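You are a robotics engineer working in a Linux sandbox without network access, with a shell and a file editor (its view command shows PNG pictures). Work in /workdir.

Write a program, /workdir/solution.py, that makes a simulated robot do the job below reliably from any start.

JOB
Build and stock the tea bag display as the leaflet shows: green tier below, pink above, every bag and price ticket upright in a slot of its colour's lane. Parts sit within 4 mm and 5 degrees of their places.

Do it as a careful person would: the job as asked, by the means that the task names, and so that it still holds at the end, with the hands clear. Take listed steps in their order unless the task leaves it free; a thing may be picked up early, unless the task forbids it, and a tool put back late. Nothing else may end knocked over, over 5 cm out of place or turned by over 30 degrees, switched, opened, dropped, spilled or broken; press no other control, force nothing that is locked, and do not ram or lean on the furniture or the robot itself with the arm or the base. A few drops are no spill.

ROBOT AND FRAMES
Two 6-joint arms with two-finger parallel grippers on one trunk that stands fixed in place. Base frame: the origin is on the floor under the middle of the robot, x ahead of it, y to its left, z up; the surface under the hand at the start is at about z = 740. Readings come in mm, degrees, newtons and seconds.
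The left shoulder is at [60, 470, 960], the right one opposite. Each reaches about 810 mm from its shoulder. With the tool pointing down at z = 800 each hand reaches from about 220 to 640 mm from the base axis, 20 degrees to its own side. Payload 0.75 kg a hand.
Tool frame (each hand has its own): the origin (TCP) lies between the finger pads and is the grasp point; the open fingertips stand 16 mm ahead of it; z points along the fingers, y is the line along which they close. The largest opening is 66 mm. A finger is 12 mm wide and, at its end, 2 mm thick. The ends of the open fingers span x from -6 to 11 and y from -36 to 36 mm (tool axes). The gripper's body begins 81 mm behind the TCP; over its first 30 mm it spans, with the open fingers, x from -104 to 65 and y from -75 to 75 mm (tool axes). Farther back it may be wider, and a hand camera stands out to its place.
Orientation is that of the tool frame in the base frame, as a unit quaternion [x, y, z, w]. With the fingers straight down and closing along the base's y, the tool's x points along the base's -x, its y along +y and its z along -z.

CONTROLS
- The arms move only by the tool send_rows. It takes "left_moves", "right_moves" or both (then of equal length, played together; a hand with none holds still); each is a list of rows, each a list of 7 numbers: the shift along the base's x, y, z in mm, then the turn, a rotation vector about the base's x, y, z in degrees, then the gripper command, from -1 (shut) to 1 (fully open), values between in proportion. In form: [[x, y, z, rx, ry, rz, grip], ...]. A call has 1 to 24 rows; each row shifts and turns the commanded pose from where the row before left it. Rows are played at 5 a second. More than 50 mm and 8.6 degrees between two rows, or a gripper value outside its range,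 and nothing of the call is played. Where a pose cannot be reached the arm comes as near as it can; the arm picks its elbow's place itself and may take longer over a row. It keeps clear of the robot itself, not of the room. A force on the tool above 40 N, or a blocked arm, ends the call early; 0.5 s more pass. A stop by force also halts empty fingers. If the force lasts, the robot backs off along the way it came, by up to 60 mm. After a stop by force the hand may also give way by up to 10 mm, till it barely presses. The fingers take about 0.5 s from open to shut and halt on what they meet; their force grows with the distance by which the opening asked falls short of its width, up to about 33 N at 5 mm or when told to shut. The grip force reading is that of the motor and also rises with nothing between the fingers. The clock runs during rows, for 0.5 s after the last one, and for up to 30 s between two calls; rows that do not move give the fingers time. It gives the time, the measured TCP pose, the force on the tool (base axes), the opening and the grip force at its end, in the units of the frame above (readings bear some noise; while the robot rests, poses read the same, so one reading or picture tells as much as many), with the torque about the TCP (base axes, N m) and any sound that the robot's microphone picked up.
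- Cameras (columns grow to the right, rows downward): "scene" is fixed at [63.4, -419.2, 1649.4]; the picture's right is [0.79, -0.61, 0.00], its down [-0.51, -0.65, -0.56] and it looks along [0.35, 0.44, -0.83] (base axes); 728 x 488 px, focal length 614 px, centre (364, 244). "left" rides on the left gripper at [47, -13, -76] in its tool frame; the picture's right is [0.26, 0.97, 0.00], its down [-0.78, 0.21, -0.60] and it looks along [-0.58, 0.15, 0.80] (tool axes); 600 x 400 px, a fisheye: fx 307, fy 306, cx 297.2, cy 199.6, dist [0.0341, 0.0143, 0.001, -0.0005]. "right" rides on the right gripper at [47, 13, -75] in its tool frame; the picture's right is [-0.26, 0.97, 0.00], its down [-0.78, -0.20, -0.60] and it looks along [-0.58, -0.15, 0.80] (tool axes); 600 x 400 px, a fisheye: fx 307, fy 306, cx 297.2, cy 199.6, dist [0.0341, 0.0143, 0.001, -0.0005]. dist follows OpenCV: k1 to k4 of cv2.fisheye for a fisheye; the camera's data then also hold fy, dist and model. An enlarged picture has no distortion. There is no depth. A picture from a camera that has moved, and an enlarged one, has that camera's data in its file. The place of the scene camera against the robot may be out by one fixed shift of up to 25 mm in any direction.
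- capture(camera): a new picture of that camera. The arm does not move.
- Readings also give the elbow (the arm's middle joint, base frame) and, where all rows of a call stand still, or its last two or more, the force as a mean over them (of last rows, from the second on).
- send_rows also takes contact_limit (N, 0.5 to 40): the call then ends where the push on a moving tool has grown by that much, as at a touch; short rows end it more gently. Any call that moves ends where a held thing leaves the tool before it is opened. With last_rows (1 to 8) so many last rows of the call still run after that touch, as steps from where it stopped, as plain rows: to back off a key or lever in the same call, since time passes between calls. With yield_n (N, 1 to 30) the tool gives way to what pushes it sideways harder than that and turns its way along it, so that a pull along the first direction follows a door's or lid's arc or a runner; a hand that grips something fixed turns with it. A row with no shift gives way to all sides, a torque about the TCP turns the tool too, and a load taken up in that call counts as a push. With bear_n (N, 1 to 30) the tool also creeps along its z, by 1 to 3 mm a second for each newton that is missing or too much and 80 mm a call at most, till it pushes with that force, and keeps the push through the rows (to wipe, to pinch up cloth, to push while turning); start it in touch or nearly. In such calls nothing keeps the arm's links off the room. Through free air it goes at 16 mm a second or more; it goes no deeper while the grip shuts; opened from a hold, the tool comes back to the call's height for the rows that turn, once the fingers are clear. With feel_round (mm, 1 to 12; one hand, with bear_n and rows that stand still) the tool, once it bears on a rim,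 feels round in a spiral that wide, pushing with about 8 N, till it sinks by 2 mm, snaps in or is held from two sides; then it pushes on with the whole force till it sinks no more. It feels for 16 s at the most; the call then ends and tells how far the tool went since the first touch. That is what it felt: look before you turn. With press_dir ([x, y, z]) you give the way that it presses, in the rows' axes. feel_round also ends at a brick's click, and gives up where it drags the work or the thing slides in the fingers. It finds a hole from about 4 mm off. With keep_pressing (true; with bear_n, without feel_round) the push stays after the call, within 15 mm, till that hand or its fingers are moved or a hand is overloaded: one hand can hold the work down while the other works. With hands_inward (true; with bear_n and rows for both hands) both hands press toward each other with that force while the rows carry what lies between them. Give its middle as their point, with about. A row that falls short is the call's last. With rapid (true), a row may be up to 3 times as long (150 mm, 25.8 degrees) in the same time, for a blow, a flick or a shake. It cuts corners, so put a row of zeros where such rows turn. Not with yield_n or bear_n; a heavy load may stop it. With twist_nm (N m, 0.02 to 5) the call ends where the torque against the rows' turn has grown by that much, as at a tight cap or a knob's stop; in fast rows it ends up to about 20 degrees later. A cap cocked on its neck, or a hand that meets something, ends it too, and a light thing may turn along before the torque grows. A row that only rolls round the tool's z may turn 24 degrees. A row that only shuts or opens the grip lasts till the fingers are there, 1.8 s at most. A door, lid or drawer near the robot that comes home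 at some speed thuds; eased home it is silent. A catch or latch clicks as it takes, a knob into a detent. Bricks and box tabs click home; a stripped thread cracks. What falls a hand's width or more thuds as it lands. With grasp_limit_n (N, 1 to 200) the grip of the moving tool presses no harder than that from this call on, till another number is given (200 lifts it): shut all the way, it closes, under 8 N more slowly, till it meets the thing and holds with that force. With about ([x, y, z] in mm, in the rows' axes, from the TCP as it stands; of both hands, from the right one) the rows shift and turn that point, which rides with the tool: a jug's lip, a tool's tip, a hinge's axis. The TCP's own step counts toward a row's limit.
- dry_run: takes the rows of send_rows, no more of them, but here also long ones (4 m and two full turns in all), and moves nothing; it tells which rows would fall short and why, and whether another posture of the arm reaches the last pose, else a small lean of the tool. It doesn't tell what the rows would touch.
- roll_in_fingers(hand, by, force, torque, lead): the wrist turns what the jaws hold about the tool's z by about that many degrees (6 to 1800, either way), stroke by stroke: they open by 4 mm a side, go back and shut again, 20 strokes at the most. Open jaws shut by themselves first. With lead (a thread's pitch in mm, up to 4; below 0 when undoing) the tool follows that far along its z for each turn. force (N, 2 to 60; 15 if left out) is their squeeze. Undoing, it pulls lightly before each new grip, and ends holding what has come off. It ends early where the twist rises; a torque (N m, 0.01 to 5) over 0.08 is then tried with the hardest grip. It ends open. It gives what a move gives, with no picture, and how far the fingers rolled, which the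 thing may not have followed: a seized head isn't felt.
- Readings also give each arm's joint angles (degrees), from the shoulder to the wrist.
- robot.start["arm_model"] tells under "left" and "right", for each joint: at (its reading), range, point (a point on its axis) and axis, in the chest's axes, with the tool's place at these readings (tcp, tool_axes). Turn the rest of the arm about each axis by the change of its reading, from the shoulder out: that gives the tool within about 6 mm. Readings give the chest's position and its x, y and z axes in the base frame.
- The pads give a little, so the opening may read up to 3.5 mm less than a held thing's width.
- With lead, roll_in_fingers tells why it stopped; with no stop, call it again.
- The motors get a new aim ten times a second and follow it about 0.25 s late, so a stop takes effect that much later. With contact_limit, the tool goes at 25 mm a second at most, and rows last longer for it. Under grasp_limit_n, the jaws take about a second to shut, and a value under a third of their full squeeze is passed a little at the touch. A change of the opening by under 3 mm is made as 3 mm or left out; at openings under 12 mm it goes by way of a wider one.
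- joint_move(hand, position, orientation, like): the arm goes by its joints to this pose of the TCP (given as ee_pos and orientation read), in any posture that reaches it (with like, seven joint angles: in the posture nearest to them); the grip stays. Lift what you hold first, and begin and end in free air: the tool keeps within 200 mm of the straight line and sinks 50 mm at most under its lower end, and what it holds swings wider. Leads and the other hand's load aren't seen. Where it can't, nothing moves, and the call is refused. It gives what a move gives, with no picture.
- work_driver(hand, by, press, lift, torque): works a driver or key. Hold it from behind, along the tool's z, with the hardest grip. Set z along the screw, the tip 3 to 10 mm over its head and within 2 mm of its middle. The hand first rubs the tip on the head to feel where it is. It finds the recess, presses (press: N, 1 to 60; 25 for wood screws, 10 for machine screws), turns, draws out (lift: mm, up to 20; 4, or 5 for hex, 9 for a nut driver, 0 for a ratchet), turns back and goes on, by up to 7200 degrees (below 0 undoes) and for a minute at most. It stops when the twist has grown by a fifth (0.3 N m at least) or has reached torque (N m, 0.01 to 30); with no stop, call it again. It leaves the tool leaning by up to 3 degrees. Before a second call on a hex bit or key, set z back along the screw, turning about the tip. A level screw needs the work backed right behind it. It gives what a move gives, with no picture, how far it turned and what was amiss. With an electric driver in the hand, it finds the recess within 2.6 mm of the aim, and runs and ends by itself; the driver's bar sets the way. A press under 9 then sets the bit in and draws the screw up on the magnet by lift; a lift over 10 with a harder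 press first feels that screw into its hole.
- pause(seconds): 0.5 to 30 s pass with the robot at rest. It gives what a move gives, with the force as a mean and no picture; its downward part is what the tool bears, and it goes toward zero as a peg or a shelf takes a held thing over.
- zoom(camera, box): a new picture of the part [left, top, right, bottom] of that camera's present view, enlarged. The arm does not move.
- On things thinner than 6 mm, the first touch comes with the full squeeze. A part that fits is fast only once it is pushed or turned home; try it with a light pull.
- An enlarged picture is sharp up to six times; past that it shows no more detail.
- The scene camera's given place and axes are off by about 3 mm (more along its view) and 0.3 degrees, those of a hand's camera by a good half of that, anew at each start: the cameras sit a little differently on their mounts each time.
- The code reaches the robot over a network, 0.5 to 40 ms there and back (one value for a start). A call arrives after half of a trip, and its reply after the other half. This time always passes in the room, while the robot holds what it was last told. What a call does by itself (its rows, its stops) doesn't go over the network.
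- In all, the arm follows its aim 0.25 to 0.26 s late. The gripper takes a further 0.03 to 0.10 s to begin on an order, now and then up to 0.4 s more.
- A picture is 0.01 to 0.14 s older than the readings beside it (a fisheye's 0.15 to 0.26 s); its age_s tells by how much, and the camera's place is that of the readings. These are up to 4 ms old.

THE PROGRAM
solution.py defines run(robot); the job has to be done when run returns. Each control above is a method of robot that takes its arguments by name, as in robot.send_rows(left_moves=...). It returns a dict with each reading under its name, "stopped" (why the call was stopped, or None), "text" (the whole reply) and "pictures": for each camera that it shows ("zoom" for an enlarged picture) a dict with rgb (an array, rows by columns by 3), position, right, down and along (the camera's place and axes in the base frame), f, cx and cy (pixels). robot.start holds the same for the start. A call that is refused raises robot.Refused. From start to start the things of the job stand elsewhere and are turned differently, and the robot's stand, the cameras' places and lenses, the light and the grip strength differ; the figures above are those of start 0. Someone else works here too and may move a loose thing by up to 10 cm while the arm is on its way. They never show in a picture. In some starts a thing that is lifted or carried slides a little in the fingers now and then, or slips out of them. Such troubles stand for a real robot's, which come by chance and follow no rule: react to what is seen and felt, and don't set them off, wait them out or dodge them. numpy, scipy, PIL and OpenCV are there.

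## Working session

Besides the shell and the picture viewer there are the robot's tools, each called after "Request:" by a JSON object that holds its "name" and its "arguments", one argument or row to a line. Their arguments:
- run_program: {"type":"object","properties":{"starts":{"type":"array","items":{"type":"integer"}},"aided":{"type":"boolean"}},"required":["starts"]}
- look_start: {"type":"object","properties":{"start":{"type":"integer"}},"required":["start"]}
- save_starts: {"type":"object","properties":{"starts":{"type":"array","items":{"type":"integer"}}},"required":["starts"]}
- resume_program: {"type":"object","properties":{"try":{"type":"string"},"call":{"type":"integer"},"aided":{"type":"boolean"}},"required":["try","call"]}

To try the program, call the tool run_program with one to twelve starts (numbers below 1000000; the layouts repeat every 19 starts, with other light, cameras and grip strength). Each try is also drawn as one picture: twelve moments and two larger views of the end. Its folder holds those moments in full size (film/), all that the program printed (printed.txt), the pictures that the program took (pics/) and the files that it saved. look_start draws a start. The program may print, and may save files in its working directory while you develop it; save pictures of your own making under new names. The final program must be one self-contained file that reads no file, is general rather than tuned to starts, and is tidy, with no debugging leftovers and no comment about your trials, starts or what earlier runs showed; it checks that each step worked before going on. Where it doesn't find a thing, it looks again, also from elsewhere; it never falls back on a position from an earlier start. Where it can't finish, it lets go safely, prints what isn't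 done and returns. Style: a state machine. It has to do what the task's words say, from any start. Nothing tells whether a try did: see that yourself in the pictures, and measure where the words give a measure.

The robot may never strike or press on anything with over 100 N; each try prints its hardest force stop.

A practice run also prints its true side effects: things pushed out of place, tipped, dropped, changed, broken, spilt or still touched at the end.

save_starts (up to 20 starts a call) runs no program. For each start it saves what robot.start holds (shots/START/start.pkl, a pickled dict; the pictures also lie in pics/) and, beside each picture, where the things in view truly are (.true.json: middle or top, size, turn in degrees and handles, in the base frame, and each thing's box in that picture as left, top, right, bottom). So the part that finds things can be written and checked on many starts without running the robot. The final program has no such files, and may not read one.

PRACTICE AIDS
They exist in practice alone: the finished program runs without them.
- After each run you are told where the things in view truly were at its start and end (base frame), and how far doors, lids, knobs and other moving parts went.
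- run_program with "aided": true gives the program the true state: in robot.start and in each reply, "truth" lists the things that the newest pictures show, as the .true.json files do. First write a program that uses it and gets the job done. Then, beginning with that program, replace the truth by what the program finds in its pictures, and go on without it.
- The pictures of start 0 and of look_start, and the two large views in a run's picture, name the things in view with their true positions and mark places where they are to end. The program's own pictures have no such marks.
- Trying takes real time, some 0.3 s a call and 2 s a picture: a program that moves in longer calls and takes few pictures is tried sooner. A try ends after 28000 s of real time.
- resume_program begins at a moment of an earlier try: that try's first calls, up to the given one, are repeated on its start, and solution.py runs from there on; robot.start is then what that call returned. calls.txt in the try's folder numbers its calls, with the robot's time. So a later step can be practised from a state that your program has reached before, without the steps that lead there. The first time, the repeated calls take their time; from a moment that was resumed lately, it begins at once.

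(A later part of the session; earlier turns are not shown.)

Request:
{"name": "run_program", "arguments": {
  "starts": [136,137,138,139,140,141,142,143,144,145,146,147]
}}

```text
start 136: the program ran to its end; ended at 1181 s after 593 calls; force stops 0; side effects: none; picture: runs/031_start136/film.png
truly, at the start (base frame, mm): green rack tier middle [570.0, -67.0, 761.0], turned -90.0 degrees; pink rack tier middle [409.0, -41.0, 761.0], turned -93.0 degrees; yellow-tagged tea bag middle [391.0, 195.0, 799.0], turned -87.0 degrees; red-tagged tea bag middle [437.0, 197.0, 799.0], turned -87.0 degrees; blue-tagged tea bag middle [483.0, 200.0, 799.0], turned -87.0 degrees; blue-tagged tea bag middle [529.0, 203.0, 799.0], turned -87.0 degrees; yellow-tagged tea bag middle [575.0, 205.0, 799.0], turned -87.0 degrees; red-tagged tea bag middle [621.0, 208.0, 799.0], turned -87.0 degrees; red-tagged tea bag middle [375.0, -300.0, 799.0], turned -89.0 degrees; blue-tagged tea bag middle [421.0, -299.0, 799.0], turned -89.0 degrees; yellow-tagged tea bag middle [467.0, -298.0, 799.0], turned -89.0 degrees; red-tagged tea bag middle [513.0, -297.0, 799.0], turned -89.0 degrees; yellow-tagged tea bag middle [559.0, -295.0, 799.0], turned -89.0 degrees; blue-tagged tea bag middle [605.0, -294.0, 799.0], turned -89.0 degrees; rack post middle [592.0, -436.0, 815.0], turned -98.0 degrees; rack post middle [639.0, -443.0, 815.0], turned -98.0 degrees
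truly, at the end (base frame, mm): green rack tier middle [406.0, -28.0, 761.0], turned -90.0 degrees; pink rack tier middle [407.0, -28.0, 900.0], turned -89.0 degrees; yellow-tagged tea bag middle [381.0, -27.0, 816.0], turned -90.0 degrees; red-tagged tea bag middle [381.0, 54.0, 954.0], turned -89.0 degrees; blue-tagged tea bag middle [382.0, -111.0, 816.0], turned -90.0 degrees; blue-tagged tea bag middle [431.0, -110.0, 816.0], turned -90.0 degrees; red-tagged tea bag middle [433.0, 57.0, 954.0], turned -89.0 degrees; red-tagged tea bag middle [381.0, 54.0, 816.0], turned -90.0 degrees; blue-tagged tea bag middle [383.0, -109.0, 954.0], turned -90.0 degrees; yellow-tagged tea bag middle [432.0, -27.0, 954.0], turned -90.0 degrees; red-tagged tea bag middle [432.0, 56.0, 816.0], turned -90.0 degrees; yellow-tagged tea bag middle [383.0, -28.0, 954.0], turned -89.0 degrees; blue-tagged tea bag middle [434.0, -110.0, 954.0], turned -90.0 degrees; rack post middle [455.0, 118.0, 829.0], turned 10.0 degrees; rack post middle [356.0, 117.0, 829.0], turned 71.0 degrees; rack post middle [458.0, -172.0, 829.0], turned 11.0 degrees
The display is built and stocked.

start 137: the program ran to its end; ended at 1126 s after 571 calls; force stops 0; side effects: none; picture: runs/031_start137/film.png
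truly, at the start (base frame, mm): green rack tier middle [535.0, -50.0, 761.0], turned -90.0 degrees; pink rack tier middle [376.0, -46.0, 761.0], turned -90.0 degrees; yellow-tagged tea bag middle [324.0, 211.0, 799.0], turned -97.0 degrees; red-tagged tea bag middle [370.0, 205.0, 799.0], turned -97.0 degrees; blue-tagged tea bag middle [416.0, 200.0, 799.0], turned -97.0 degrees; blue-tagged tea bag middle [461.0, 195.0, 799.0], turned -97.0 degrees; yellow-tagged tea bag middle [507.0, 189.0, 799.0], turned -97.0 degrees; red-tagged tea bag middle [553.0, 184.0, 799.0], turned -97.0 degrees; red-tagged tea bag middle [309.0, -273.0, 799.0], turned -91.0 degrees; blue-tagged tea bag middle [355.0, -273.0, 799.0], turned -91.0 degrees; yellow-tagged tea bag middle [401.0, -274.0, 799.0], turned -91.0 degrees; red-tagged tea bag middle [447.0, -275.0, 799.0], turned -91.0 degrees; yellow-tagged tea bag middle [493.0, -276.0, 799.0], turned -91.0 degrees; blue-tagged tea bag middle [539.0, -277.0, 799.0], turned -91.0 degrees; rack post middle [369.0, -384.0, 815.0], turned -112.0 degrees; rack post middle [414.0, -402.0, 815.0], turned -112.0 degrees
truly, at the end (base frame, mm): green rack tier middle [384.0, -14.0, 761.0], turned -90.0 degrees; pink rack tier middle [384.0, -14.0, 900.0], turned -90.0 degrees; red-tagged tea bag middle [409.0, 68.0, 954.0], turned -90.0 degrees; blue-tagged tea bag middle [359.0, -98.0, 816.0], turned -89.0 degrees; blue-tagged tea bag middle [409.0, -96.0, 816.0], turned -89.0 degrees; yellow-tagged tea bag middle [359.0, -15.0, 816.0], turned -90.0 degrees; red-tagged tea bag middle [359.0, 68.0, 954.0], turned -90.0 degrees; red-tagged tea bag middle [358.0, 70.0, 816.0], turned -90.0 degrees; blue-tagged tea bag middle [409.0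, -94.0, 954.0], turned -89.0 degrees; yellow-tagged tea bag middle [361.0, -14.0, 954.0], turned -90.0 degrees; red-tagged tea bag middle [408.0, 69.0, 816.0], turned -90.0 degrees; yellow-tagged tea bag middle [410.0, -14.0, 954.0], turned -90.0 degrees; blue-tagged tea bag middle [360.0, -95.0, 954.0], turned -89.0 degrees; rack post middle [335.0, -160.0, 829.0], turned -89.0 degrees; rack post middle [333.0, 131.0, 829.0], turned 170.0 degrees; rack post middle [434.0, -159.0, 829.0], turned -69.0 degrees
Not done: pink tier's bags (5 of 6 in place)

start 138: the program ran to its end; ended at 1152 s after 586 calls; force stops 0; side effects: none; picture: runs/031_start138/film.png
truly, at the start (base frame, mm): green rack tier middle [535.0, 50.0, 761.0], turned -90.0 degrees; pink rack tier middle [380.0, 49.0, 761.0], turned -90.0 degrees; yellow-tagged tea bag middle [313.0, 313.0, 799.0], turned -93.0 degrees; red-tagged tea bag middle [359.0, 311.0, 799.0], turned -93.0 degrees; blue-tagged tea bag middle [405.0, 308.0, 799.0], turned -93.0 degrees; blue-tagged tea bag middle [451.0, 306.0, 799.0], turned -93.0 degrees; yellow-tagged tea bag middle [497.0, 303.0, 799.0], turned -93.0 degrees; red-tagged tea bag middle [543.0, 300.0, 799.0], turned -93.0 degrees; red-tagged tea bag middle [309.0, -191.0, 799.0], turned -87.0 degrees; blue-tagged tea bag middle [355.0, -188.0, 799.0], turned -87.0 degrees; yellow-tagged tea bag middle [401.0, -186.0, 799.0], turned -87.0 degrees; red-tagged tea bag middle [447.0, -183.0, 799.0], turned -87.0 degrees; yellow-tagged tea bag middle [493.0, -181.0, 799.0], turned -87.0 degrees; blue-tagged tea bag middle [539.0, -178.0, 799.0], turned -87.0 degrees; rack post middle [486.0, -332.0, 815.0], turned -83.0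 degrees; rack post middle [533.0, -327.0, 815.0], turned -83.0 degrees
truly, at the end (base frame, mm): green rack tier middle [380.0, 39.0, 761.0], turned -90.0 degrees; pink rack tier middle [380.0, 39.0, 900.0], turned -90.0 degrees; yellow-tagged tea bag middle [356.0, 38.0, 954.0], turned -90.0 degrees; red-tagged tea bag middle [407.0, 121.0, 954.0], turned -90.0 degrees; blue-tagged tea bag middle [355.0, -45.0, 816.0], turned -89.0 degrees; blue-tagged tea bag middle [406.0, -45.0, 816.0], turned -90.0 degrees; yellow-tagged tea bag middle [405.0, 38.0, 954.0], turned -90.0 degrees; red-tagged tea bag middle [406.0, 122.0, 816.0], turned -90.0 degrees; red-tagged tea bag middle [356.0, 122.0, 954.0], turned -90.0 degrees; blue-tagged tea bag middle [356.0, -44.0, 954.0], turned -90.0 degrees; yellow-tagged tea bag middle [354.0, 38.0, 816.0], turned -90.0 degrees; red-tagged tea bag middle [355.0, 119.0, 816.0], turned -90.0 degrees; yellow-tagged tea bag middle [407.0, 41.0, 816.0], turned -90.0 degrees; blue-tagged tea bag middle [407.0, -44.0, 954.0], turned -91.0 degrees; rack post middle [330.0, -106.0, 829.0], turned -50.0 degrees; rack post middle [431.0, 184.0, 829.0], turned 51.0 degrees
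The display is built and stocked.

start 139: the program ran to its end; ended at 1071 s after 534 calls; force stops 0; side effects: none; picture: runs/031_start139/film.png
truly, at the start (base frame, mm): green rack tier middle [530.0, -40.0, 761.0], turned -93.0 degrees; pink rack tier middle [360.0, -30.0, 761.0], turned -93.0 degrees; yellow-tagged tea bag middle [403.0, 197.0, 799.0], turned -87.0 degrees; red-tagged tea bag middle [449.0, 200.0, 799.0], turned -87.0 degrees; blue-tagged tea bag middle [495.0, 203.0, 799.0], turned -87.0 degrees; blue-tagged tea bag middle [541.0, 206.0, 799.0], turned -87.0 degrees; yellow-tagged tea bag middle [587.0, 208.0, 799.0], turned -87.0 degrees; red-tagged tea bag middle [633.0, 211.0, 799.0], turned -87.0 degrees; red-tagged tea bag middle [358.0, -293.0, 799.0], turned -92.0 degrees; blue-tagged tea bag middle [404.0, -295.0, 799.0], turned -92.0 degrees; yellow-tagged tea bag middle [450.0, -297.0, 799.0], turned -92.0 degrees; red-tagged tea bag middle [496.0, -298.0, 799.0], turned -92.0 degrees; yellow-tagged tea bag middle [542.0, -300.0, 799.0], turned -92.0 degrees; blue-tagged tea bag middle [588.0, -302.0, 799.0], turned -92.0 degrees; rack post middle [520.0, -394.0, 815.0], turned -84.0 degrees; rack post middle [568.0, -389.0, 815.0], turned -84.0 degrees
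truly, at the end (base frame, mm): green rack tier middle [358.0, -27.0, 761.0], turned -90.0 degrees; pink rack tier middle [358.0, -26.0, 900.0], turned -90.0 degrees; yellow-tagged tea bag middle [333.0, -29.0, 816.0], turned -90.0 degrees; red-tagged tea bag middle [332.0, 57.0, 954.0], turned -91.0 degrees; blue-tagged tea bag middle [334.0, -109.0, 816.0], turned -90.0 degrees; blue-tagged tea bag middle [383.0, -111.0, 816.0], turned -90.0 degrees; yellow-tagged tea bag middle [385.0, -27.0, 816.0], turned -90.0 degrees; red-tagged tea bag middle [384.0, 57.0, 954.0], turned -89.0 degrees; red-tagged tea bag middle [333.0, 56.0, 816.0], turned -90.0 degrees; blue-tagged tea bag middle [384.0, -110.0, 954.0], turned -90.0 degrees; yellow-tagged tea bag middle [382.0, -26.0, 954.0], turned -90.0 degrees; red-tagged tea bag middle [382.0, 58.0, 816.0], turned -90.0 degrees; yellow-tagged tea bag middle [334.0, -25.0, 954.0], turned -90.0 degrees; blue-tagged tea bag middle [333.0, -108.0, 954.0], turned -90.0 degrees; rack post middle [307.0, 118.0, 829.0], turned 91.0 degrees; rack post middle [408.0, -171.0, 829.0], turned 10.0 degrees
The display is built and stocked.

start 140: the program ran to its end; ended at 1228 s after 618 calls; force stops 0; side effects: none; picture: runs/031_start140/film.png
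truly, at the start (base frame, mm): green rack tier middle [539.0, 97.0, 761.0], turned -99.0 degrees; pink rack tier middle [353.0, 85.0, 761.0], turned -87.0 degrees; yellow-tagged tea bag middle [310.0, 355.0, 799.0], turned -96.0 degrees; red-tagged tea bag middle [356.0, 351.0, 799.0], turned -96.0 degrees; blue-tagged tea bag middle [402.0, 346.0, 799.0], turned -96.0 degrees; blue-tagged tea bag middle [448.0, 341.0, 799.0], turned -96.0 degrees; yellow-tagged tea bag middle [494.0, 337.0, 799.0], turned -96.0 degrees; red-tagged tea bag middle [539.0, 332.0, 799.0], turned -96.0 degrees; red-tagged tea bag middle [330.0, -145.0, 799.0], turned -90.0 degrees; blue-tagged tea bag middle [376.0, -145.0, 799.0], turned -90.0 degrees; yellow-tagged tea bag middle [422.0, -145.0, 799.0], turned -90.0 degrees; red-tagged tea bag middle [468.0, -145.0, 799.0], turned -90.0 degrees; yellow-tagged tea bag middle [514.0, -145.0, 799.0], turned -90.0 degrees; blue-tagged tea bag middle [560.0, -145.0, 799.0], turned -90.0 degrees; rack post middle [467.0, -280.0, 815.0], turned -87.0 degrees; rack post middle [515.0, -278.0, 815.0], turned -87.0 degrees
truly, at the end (base frame, mm): green rack tier middle [351.0, 74.0, 761.0], turned -90.0 degrees; pink rack tier middle [352.0, 74.0, 900.0], turned -90.0 degrees; yellow-tagged tea bag middle [326.0, 73.0, 954.0], turned -90.0 degrees; red-tagged tea bag middle [377.0, 156.0, 954.0], turned -90.0 degrees; blue-tagged tea bag middle [375.0, -9.0, 816.0], turned -90.0 degrees; blue-tagged tea bag middle [326.0, -9.0, 816.0], turned -90.0 degrees; yellow-tagged tea bag middle [377.0, 73.0, 954.0], turned -90.0 degrees; red-tagged tea bag middle [377.0, 158.0, 816.0], turned -90.0 degrees; red-tagged tea bag middle [325.0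, 158.0, 954.0], turned -91.0 degrees; blue-tagged tea bag middle [328.0, -9.0, 954.0], turned -90.0 degrees; red-tagged tea bag middle [328.0, 157.0, 816.0], turned -90.0 degrees; blue-tagged tea bag middle [378.0, -8.0, 954.0], turned -90.0 degrees; rack post middle [301.0, 220.0, 829.0], turned 51.0 degrees; rack post middle [401.0, -71.0, 829.0], turned 10.0 degrees; rack post middle [402.0, 219.0, 829.0], turned 151.0 degrees; rack post middle [301.0, -71.0, 829.0], turned -69.0 degrees
The display is built and stocked.

start 141: the program ran to its end; ended at 1103 s after 555 calls; force stops 0; side effects: none; picture: runs/031_start141/film.png
truly, at the start (base frame, mm): green rack tier middle [535.0, 0.0, 761.0], turned -90.0 degrees; pink rack tier middle [362.0, -1.0, 761.0], turned -96.0 degrees; yellow-tagged tea bag middle [350.0, 233.0, 799.0], turned -83.0 degrees; red-tagged tea bag middle [396.0, 239.0, 799.0], turned -83.0 degrees; blue-tagged tea bag middle [441.0, 245.0, 799.0], turned -83.0 degrees; blue-tagged tea bag middle [487.0, 251.0, 799.0], turned -83.0 degrees; yellow-tagged tea bag middle [532.0, 256.0, 799.0], turned -83.0 degrees; red-tagged tea bag middle [578.0, 262.0, 799.0], turned -83.0 degrees; red-tagged tea bag middle [321.0, -232.0, 799.0], turned -97.0 degrees; blue-tagged tea bag middle [367.0, -237.0, 799.0], turned -97.0 degrees; yellow-tagged tea bag middle [413.0, -243.0, 799.0], turned -97.0 degrees; red-tagged tea bag middle [458.0, -248.0, 799.0], turned -97.0 degrees; yellow-tagged tea bag middle [504.0, -253.0, 799.0], turned -97.0 degrees; blue-tagged tea bag middle [550.0, -259.0, 799.0], turned -97.0 degrees; rack post middle [485.0, -399.0, 815.0], turned -88.0 degrees; rack post middle [533.0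, -397.0, 815.0], turned -88.0 degrees
truly, at the end (base frame, mm): green rack tier middle [362.0, -3.0, 761.0], turned -91.0 degrees; pink rack tier middle [361.0, -4.0, 900.0], turned -91.0 degrees; yellow-tagged tea bag middle [337.0, -2.0, 816.0], turned -91.0 degrees; red-tagged tea bag middle [337.0, 78.0, 954.0], turned -91.0 degrees; blue-tagged tea bag middle [337.0, -84.0, 816.0], turned -90.0 degrees; blue-tagged tea bag middle [385.0, -88.0, 816.0], turned -91.0 degrees; yellow-tagged tea bag middle [388.0, -4.0, 954.0], turned -91.0 degrees; red-tagged tea bag middle [387.0, 77.0, 954.0], turned -91.0 degrees; red-tagged tea bag middle [387.0, 80.0, 816.0], turned -91.0 degrees; blue-tagged tea bag middle [385.0, -87.0, 954.0], turned -91.0 degrees; yellow-tagged tea bag middle [386.0, -1.0, 816.0], turned -91.0 degrees; red-tagged tea bag middle [338.0, 82.0, 816.0], turned -91.0 degrees; yellow-tagged tea bag middle [337.0, -3.0, 954.0], turned -91.0 degrees; blue-tagged tea bag middle [335.0, -87.0, 954.0], turned -91.0 degrees; rack post middle [313.0, 143.0, 829.0], turned 90.0 degrees; rack post middle [410.0, -148.0, 829.0], turned 9.0 degrees
Not done: green tier's bags (5 of 6 in place)

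start 142: the program ran to its end; ended at 1147 s after 578 calls; force stops 0; side effects: none; picture: runs/031_start142/film.png
truly, at the start (base frame, mm): green rack tier middle [529.0, 71.0, 761.0], turned -90.0 degrees; pink rack tier middle [367.0, 70.0, 761.0], turned -85.0 degrees; yellow-tagged tea bag middle [381.0, 312.0, 799.0], turned -93.0 degrees; red-tagged tea bag middle [427.0, 309.0, 799.0], turned -93.0 degrees; blue-tagged tea bag middle [473.0, 307.0, 799.0], turned -93.0 degrees; blue-tagged tea bag middle [519.0, 304.0, 799.0], turned -93.0 degrees; yellow-tagged tea bag middle [565.0, 302.0, 799.0], turned -93.0 degrees; red-tagged tea bag middle [611.0, 299.0, 799.0], turned -93.0 degrees; red-tagged tea bag middle [327.0, -191.0, 799.0], turned -87.0 degrees; blue-tagged tea bag middle [373.0, -188.0, 799.0], turned -87.0 degrees; yellow-tagged tea bag middle [419.0, -186.0, 799.0], turned -87.0 degrees; red-tagged tea bag middle [465.0, -184.0, 799.0], turned -87.0 degrees; yellow-tagged tea bag middle [511.0, -182.0, 799.0], turned -87.0 degrees; blue-tagged tea bag middle [557.0, -179.0, 799.0], turned -87.0 degrees; rack post middle [431.0, -339.0, 815.0], turned -77.0 degrees; rack post middle [478.0, -329.0, 815.0], turned -77.0 degrees
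truly, at the end (base frame, mm): green rack tier middle [367.0, 35.0, 761.0], turned -90.0 degrees; pink rack tier middle [367.0, 34.0, 900.0], turned -90.0 degrees; yellow-tagged tea bag middle [342.0, 34.0, 954.0], turned -90.0 degrees; red-tagged tea bag middle [342.0, 118.0, 954.0], turned -91.0 degrees; blue-tagged tea bag middle [343.0, -48.0, 816.0], turned -90.0 degrees; blue-tagged tea bag middle [393.0, -48.0, 816.0], turned -90.0 degrees; yellow-tagged tea bag middle [392.0, 33.0, 954.0], turned -90.0 degrees; red-tagged tea bag middle [393.0, 116.0, 954.0], turned -90.0 degrees; red-tagged tea bag middle [392.0, 117.0, 816.0], turned -91.0 degrees; blue-tagged tea bag middle [392.0, -48.0, 954.0], turned -90.0 degrees; yellow-tagged tea bag middle [342.0, 35.0, 816.0], turned -90.0 degrees; red-tagged tea bag middle [342.0, 118.0, 815.0], turned -90.0 degrees; yellow-tagged tea bag middle [393.0, 36.0, 816.0], turned -90.0 degrees; blue-tagged tea bag middle [343.0, -48.0, 954.0], turned -90.0 degrees; rack post middle [317.0, 179.0, 829.0], turned 92.0 degrees; rack post middle [417.0, -110.0, 829.0], turned 29.0 degrees
The display is built and stocked.

start 143: the program ran to its end; ended at 1218 s after 608 calls; force stops 0; side effects: none; picture: runs/031_start143/film.png
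truly, at the start (base frame, mm): green rack tier middle [584.0, -42.0, 761.0], turned -87.0 degrees; pink rack tier middle [424.0, -49.0, 761.0], turned -90.0 degrees; yellow-tagged tea bag middle [384.0, 187.0, 799.0], turned -87.0 degrees; red-tagged tea bag middle [429.0, 190.0, 799.0], turned -87.0 degrees; blue-tagged tea bag middle [475.0, 192.0, 799.0], turned -87.0 degrees; blue-tagged tea bag middle [521.0, 194.0, 799.0], turned -87.0 degrees; yellow-tagged tea bag middle [567.0, 196.0, 799.0], turned -87.0 degrees; red-tagged tea bag middle [613.0, 198.0, 799.0], turned -87.0 degrees; red-tagged tea bag middle [377.0, -308.0, 799.0], turned -89.0 degrees; blue-tagged tea bag middle [423.0, -307.0, 799.0], turned -89.0 degrees; yellow-tagged tea bag middle [468.0, -306.0, 799.0], turned -89.0 degrees; red-tagged tea bag middle [514.0, -304.0, 799.0], turned -89.0 degrees; yellow-tagged tea bag middle [560.0, -303.0, 799.0], turned -89.0 degrees; blue-tagged tea bag middle [606.0, -302.0, 799.0], turned -89.0 degrees; rack post middle [547.0, -413.0, 815.0], turned -114.0 degrees; rack post middle [591.0, -433.0, 815.0], turned -114.0 degrees
truly, at the end (base frame, mm): green rack tier middle [421.0, -36.0, 761.0], turned -90.0 degrees; pink rack tier middle [421.0, -36.0, 900.0], turned -90.0 degrees; yellow-tagged tea bag middle [396.0, -39.0, 954.0], turned -89.0 degrees; red-tagged tea bag middle [397.0, 46.0, 954.0], turned -89.0 degrees; blue-tagged tea bag middle [446.0, -119.0, 816.0], turned -90.0 degrees; blue-tagged tea bag middle [398.0, -119.0, 816.0], turned -89.0 degrees; yellow-tagged tea bag middle [398.0, -37.0, 816.0], turned -90.0 degrees; red-tagged tea bag middle [446.0, 46.0, 954.0], turned -90.0 degrees; red-tagged tea bag middle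 [447.0, 47.0, 816.0], turned -90.0 degrees; blue-tagged tea bag middle [397.0, -118.0, 954.0], turned -90.0 degrees; red-tagged tea bag middle [397.0, 46.0, 816.0], turned -90.0 degrees; yellow-tagged tea bag middle [446.0, -35.0, 954.0], turned -89.0 degrees; blue-tagged tea bag middle [447.0, -118.0, 954.0], turned -90.0 degrees; rack post middle [471.0, 109.0, 829.0], turned 41.0 degrees; rack post middle [372.0, -181.0, 829.0], turned 21.0 degrees; rack post middle [472.0, -181.0, 829.0], turned 21.0 degrees
Setback: the left arm cannot reach
The display is built and stocked.

start 144: the program ran to its end; ended at 1074 s after 545 calls; force stops 0; side effects: none; picture: runs/031_start144/film.png
truly, at the start (base frame, mm): green rack tier middle [535.0, 40.0, 761.0], turned -85.0 degrees; pink rack tier middle [360.0, 28.0, 761.0], turned -94.0 degrees; yellow-tagged tea bag middle [328.0, 301.0, 799.0], turned -92.0 degrees; red-tagged tea bag middle [373.0, 299.0, 799.0], turned -92.0 degrees; blue-tagged tea bag middle [419.0, 297.0, 799.0], turned -92.0 degrees; blue-tagged tea bag middle [465.0, 295.0, 799.0], turned -92.0 degrees; yellow-tagged tea bag middle [511.0, 293.0, 799.0], turned -92.0 degrees; red-tagged tea bag middle [557.0, 292.0, 799.0], turned -92.0 degrees; red-tagged tea bag middle [298.0, -208.0, 799.0], turned -91.0 degrees; blue-tagged tea bag middle [344.0, -209.0, 799.0], turned -91.0 degrees; yellow-tagged tea bag middle [390.0, -210.0, 799.0], turned -91.0 degrees; red-tagged tea bag middle [436.0, -211.0, 799.0], turned -91.0 degrees; yellow-tagged tea bag middle [482.0, -212.0, 799.0], turned -91.0 degrees; blue-tagged tea bag middle [528.0, -213.0, 799.0], turned -91.0 degrees; rack post middle [494.0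, -314.0, 815.0], turned -95.0 degrees; rack post middle [542.0, -318.0, 815.0], turned -95.0 degrees
truly, at the end (base frame, mm): green rack tier middle [356.0, 16.0, 761.0], turned -91.0 degrees; pink rack tier middle [357.0, 15.0, 900.0], turned -91.0 degrees; yellow-tagged tea bag middle [333.0, 15.0, 954.0], turned -91.0 degrees; red-tagged tea bag middle [332.0, 99.0, 954.0], turned -92.0 degrees; blue-tagged tea bag middle [329.0, -66.0, 816.0], turned -91.0 degrees; blue-tagged tea bag middle [380.0, -67.0, 816.0], turned -90.0 degrees; yellow-tagged tea bag middle [382.0, 15.0, 954.0], turned -91.0 degrees; red-tagged tea bag middle [383.0, 99.0, 954.0], turned -91.0 degrees; red-tagged tea bag middle [333.0, 100.0, 816.0], turned -91.0 degrees; blue-tagged tea bag middle [380.0, -67.0, 954.0], turned -90.0 degrees; yellow-tagged tea bag middle [381.0, 16.0, 816.0], turned -90.0 degrees; red-tagged tea bag middle [384.0, 100.0, 816.0], turned -91.0 degrees; yellow-tagged tea bag middle [333.0, 17.0, 816.0], turned -91.0 degrees; blue-tagged tea bag middle [330.0, -66.0, 954.0], turned -91.0 degrees; rack post middle [309.0, 162.0, 829.0], turned 89.0 degrees; rack post middle [404.0, -130.0, 829.0], turned 29.0 degrees
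The display is built and stocked.

start 145: the program ran to its end; ended at 1148 s after 583 calls; force stops 0; side effects: none; picture: runs/031_start145/film.png
truly, at the start (base frame, mm): green rack tier middle [535.0, -50.0, 761.0], turned -90.0 degrees; pink rack tier middle [370.0, -50.0, 761.0], turned -90.0 degrees; yellow-tagged tea bag middle [310.0, 178.0, 799.0], turned -82.0 degrees; red-tagged tea bag middle [356.0, 185.0, 799.0], turned -82.0 degrees; blue-tagged tea bag middle [401.0, 191.0, 799.0], turned -82.0 degrees; blue-tagged tea bag middle [447.0, 198.0, 799.0], turned -82.0 degrees; yellow-tagged tea bag middle [492.0, 205.0, 799.0], turned -82.0 degrees; red-tagged tea bag middle [538.0, 211.0, 799.0], turned -82.0 degrees; red-tagged tea bag middle [312.0, -277.0, 799.0], turned -93.0 degrees; blue-tagged tea bag middle [358.0, -280.0, 799.0], turned -93.0 degrees; yellow-tagged tea bag middle [404.0, -283.0, 799.0], turned -93.0 degrees; red-tagged tea bag middle [450.0, -285.0, 799.0], turned -93.0 degrees; yellow-tagged tea bag middle [496.0, -288.0, 799.0], turned -93.0 degrees; blue-tagged tea bag middle [542.0, -291.0, 799.0], turned -93.0 degrees; rack post middle [372.0, -445.0, 815.0], turned -50.0 degrees; rack post middle [409.0, -414.0, 815.0], turned -50.0 degrees
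truly, at the end (base frame, mm): green rack tier middle [369.0, -46.0, 761.0], turned -89.0 degrees; pink rack tier middle [369.0, -46.0, 900.0], turned -89.0 degrees; yellow-tagged tea bag middle [345.0, -46.0, 816.0], turned -89.0 degrees; red-tagged tea bag middle [344.0, 36.0, 954.0], turned -89.0 degrees; blue-tagged tea bag middle [346.0, -129.0, 816.0], turned -89.0 degrees; blue-tagged tea bag middle [395.0, -128.0, 816.0], turned -89.0 degrees; yellow-tagged tea bag middle [395.0, -45.0, 816.0], turned -89.0 degrees; red-tagged tea bag middle [394.0, 36.0, 954.0], turned -89.0 degrees; red-tagged tea bag middle [344.0, 39.0, 816.0], turned -89.0 degrees; blue-tagged tea bag middle [396.0, -127.0, 954.0], turned -89.0 degrees; yellow-tagged tea bag middle [394.0, -44.0, 954.0], turned -90.0 degrees; red-tagged tea bag middle [394.0, 37.0, 816.0], turned -89.0 degrees; yellow-tagged tea bag middle [344.0, -46.0, 954.0], turned -89.0 degrees; blue-tagged tea bag middle [345.0, -127.0, 954.0], turned -90.0 degrees; rack post middle [420.0, -190.0, 829.0], turned 111.0 degrees; rack post middle [321.0, -191.0, 829.0], turned -9.0 degrees
The display is built and stocked.

start 146: the program ran to its end; ended at 1220 s after 619 calls; force stops 0; side effects: none; picture: runs/031_start146/film.png
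truly, at the start (base frame, mm): green rack tier middle [547.0, 12.0, 761.0], turned -87.0 degrees; pink rack tier middle [374.0, 0.0, 761.0], turned -88.0 degrees; yellow-tagged tea bag middle [340.0, 247.0, 799.0], turned -87.0 degrees; red-tagged tea bag middle [386.0, 250.0, 799.0], turned -87.0 degrees; blue-tagged tea bag middle [432.0, 252.0, 799.0], turned -87.0 degrees; blue-tagged tea bag middle [478.0, 255.0, 799.0], turned -87.0 degrees; yellow-tagged tea bag middle [524.0, 258.0, 799.0], turned -87.0 degrees; red-tagged tea bag middle [570.0, 260.0, 799.0], turned -87.0 degrees; red-tagged tea bag middle [345.0, -253.0, 799.0], turned -84.0 degrees; blue-tagged tea bag middle [391.0, -248.0, 799.0], turned -84.0 degrees; yellow-tagged tea bag middle [437.0, -242.0, 799.0], turned -84.0 degrees; red-tagged tea bag middle [482.0, -237.0, 799.0], turned -84.0 degrees; yellow-tagged tea bag middle [528.0, -232.0, 799.0], turned -84.0 degrees; blue-tagged tea bag middle [574.0, -227.0, 799.0], turned -84.0 degrees; rack post middle [428.0, -372.0, 815.0], turned -119.0 degrees; rack post middle [470.0, -396.0, 815.0], turned -119.0 degrees
truly, at the end (base frame, mm): green rack tier middle [375.0, 8.0, 761.0], turned -89.0 degrees; pink rack tier middle [375.0, 8.0, 900.0], turned -89.0 degrees; yellow-tagged tea bag middle [350.0, 8.0, 816.0], turned -90.0 degrees; red-tagged tea bag middle [349.0, 90.0, 954.0], turned -90.0 degrees; blue-tagged tea bag middle [350.0, -74.0, 816.0], turned -90.0 degrees; blue-tagged tea bag middle [402.0, -75.0, 816.0], turned -89.0 degrees; yellow-tagged tea bag middle [399.0, 6.0, 954.0], turned -90.0 degrees; red-tagged tea bag middle [400.0, 90.0, 954.0], turned -90.0 degrees; red-tagged tea bag middle [397.0, 91.0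, 816.0], turned -90.0 degrees; blue-tagged tea bag middle [351.0, -75.0, 954.0], turned -89.0 degrees; yellow-tagged tea bag middle [398.0, 9.0, 816.0], turned -90.0 degrees; red-tagged tea bag middle [349.0, 92.0, 816.0], turned -90.0 degrees; yellow-tagged tea bag middle [350.0, 8.0, 954.0], turned -90.0 degrees; blue-tagged tea bag middle [402.0, -75.0, 954.0], turned -90.0 degrees; rack post middle [423.0, 154.0, 829.0], turned 40.0 degrees; rack post middle [323.0, 152.0, 829.0], turned 101.0 degrees
The display is built and stocked.

start 147: the program ran to its end; ended at 1168 s after 594 calls; force stops 0; side effects: none; picture: runs/031_start147/film.png
truly, at the start (base frame, mm): green rack tier middle [574.0, 63.0, 761.0], turned -90.0 degrees; pink rack tier middle [413.0, 53.0, 761.0], turned -85.0 degrees; yellow-tagged tea bag middle [345.0, 295.0, 799.0], turned -90.0 degrees; red-tagged tea bag middle [391.0, 295.0, 799.0], turned -90.0 degrees; blue-tagged tea bag middle [437.0, 295.0, 799.0], turned -90.0 degrees; blue-tagged tea bag middle [483.0, 295.0, 799.0], turned -90.0 degrees; yellow-tagged tea bag middle [529.0, 295.0, 799.0], turned -90.0 degrees; red-tagged tea bag middle [575.0, 295.0, 799.0], turned -90.0 degrees; red-tagged tea bag middle [353.0, -199.0, 799.0], turned -90.0 degrees; blue-tagged tea bag middle [399.0, -199.0, 799.0], turned -90.0 degrees; yellow-tagged tea bag middle [445.0, -199.0, 799.0], turned -90.0 degrees; red-tagged tea bag middle [491.0, -198.0, 799.0], turned -90.0 degrees; yellow-tagged tea bag middle [537.0, -198.0, 799.0], turned -90.0 degrees; blue-tagged tea bag middle [583.0, -198.0, 799.0], turned -90.0 degrees; rack post middle [627.0, -313.0, 815.0], turned -122.0 degrees; rack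 post middle [668.0, -339.0, 815.0], turned -122.0 degrees
truly, at the end (base frame, mm): green rack tier middle [411.0, 23.0, 761.0], turned -91.0 degrees; pink rack tier middle [411.0, 23.0, 900.0], turned -91.0 degrees; yellow-tagged tea bag middle [437.0, 23.0, 816.0], turned -91.0 degrees; red-tagged tea bag middle [387.0, 105.0, 954.0], turned -92.0 degrees; blue-tagged tea bag middle [385.0, -58.0, 816.0], turned -91.0 degrees; blue-tagged tea bag middle [435.0, -61.0, 816.0], turned -91.0 degrees; yellow-tagged tea bag middle [437.0, 23.0, 954.0], turned -91.0 degrees; red-tagged tea bag middle [437.0, 104.0, 954.0], turned -91.0 degrees; red-tagged tea bag middle [389.0, 106.0, 816.0], turned -91.0 degrees; blue-tagged tea bag middle [384.0, -59.0, 954.0], turned -91.0 degrees; yellow-tagged tea bag middle [387.0, 23.0, 954.0], turned -91.0 degrees; red-tagged tea bag middle [439.0, 106.0, 816.0], turned -91.0 degrees; yellow-tagged tea bag middle [388.0, 25.0, 816.0], turned -91.0 degrees; blue-tagged tea bag middle [436.0, -59.0, 954.0], turned -91.0 degrees; rack post middle [458.0, -122.0, 829.0], turned 139.0 degrees; rack post middle [364.0, 169.0, 829.0], turned -40.0 degrees
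The display is built and stocked.
```

```bash
cd /workdir && ls && wc -l src/*.py && for s in 137 141; do echo == $s; grep -n -i "judge\|Not done\|Setback" runs/031_start$s/log.txt | tail -30; done
```

```text
__pycache__
a.txt
b.txt
brief.py
build.sh
dbg.py
dev.py
e1.py
e2.py
ed.py
ev.py
exp1.py
exp2.py
exp3.py
exp4.py
exp5.py
geo_poses.pkl
geo_poses2.pkl
geofit.py
held_a.pkl
held_b.pkl
m.png
m1.txt
m2.txt
mock.py
mont.py
o1.txt
o2.txt
old
pics
py
replay.py
resume.py
runs
shots
solution.py
src
start0
t1.py
t2.py
t_align.py
t_appr.py
t_appr2.py
t_cal.py
t_col.py
t_col2.py
t_dims.py
t_err.py
t_ex.py
t_ex2.py
t_fr.py
t_fr2.py
t_fr3.py
t_gal.py
t_geo.py
t_geo2.py
t_high.py
t_insp.py
t_insp2.py
t_jam.py
t_kin.py
t_lag.py
t_leaf.py
t_loc.py
t_mk.py
t_moved.py
t_rect.py
t_reg.py
t_rot.py
t_route.py
t_shove.py
t_sl2.py
t_slide.py
t_slip.py
t_sw.py
t_tally.py
t_tier.py
t_tmp.py
t_ver.py
   80 src/a_base.py
  465 src/b_vision.py
  251 src/c_parts.py
  244 src/d_arm.py
  163 src/e_plan.py
  252 src/f_sight.py
  533 src/g_job.py
 1988 total
== 137
544:   judge blue price ticket [ 0.  -0.   0.   0.   0.1  1.8] [29 30] err 0.1 1.8 
573:   judge red price ticket [ 0.   0.2  0.  -0.  -0.1  1.1] [35 35] err 0.2 1.1 
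599:   judge yellow price ticket [-0.  -0.2 -0.   0.  -0.   1.4] [31 34] err 0.3 1.4 
603:   judge red price ticket [ 0.   0.3  0.1 -0.  -0.2  0.2] [26 26] err 0.3 0.3 
604:   judge yellow price ticket [-0.  -0.3  0.   0.   0.1  1. ] [21 23] err 0.3 1.0 
608:   judge yellow price ticket [-0.1 -0.3 -0.   0.  -0.2  0.5] [20 23] err 0.4 0.6 
609:   judge blue price ticket [ 0.  -0.1  0.   0.   0.1  1.6] [21 24] err 0.1 1.6 
== 141
328:   judge yellow tea bag [-2.8  1.9  1.5 -0.3  1.3  0.2] [47 48] err 3.1 1.4 
522:   judge blue price ticket [-0.  -0.1  0.   0.   0.2  0.9] [29 32] err 0.1 0.9 
549:   judge red price ticket [-0.  -0.1 -0.   0.   0.8  1.3] [32 34] err 0.3 1.5 
575:   judge yellow price ticket [-0.  -0.1 -0.   0.  -0.3  0.8] [29 35] err 0.2 0.8 
579:   judge red price ticket [-0.  -0.1 -0.   0.1  0.7  1.9] [22 24] err 0.3 2.1 
580:   judge yellow price ticket [ 0.  -0.4  0.   0.1 -0.3  0.8] [22 23] err 0.4 0.9 
584:   judge yellow price ticket [-0.  -0.5 -0.   0.1 -0.1  1.2] [21 24] err 0.5 1.2 
585:   judge blue price ticket [ 0.  -0.2  0.1  0.1  0.2  0.9] [23 25] err 0.3 0.9 
```

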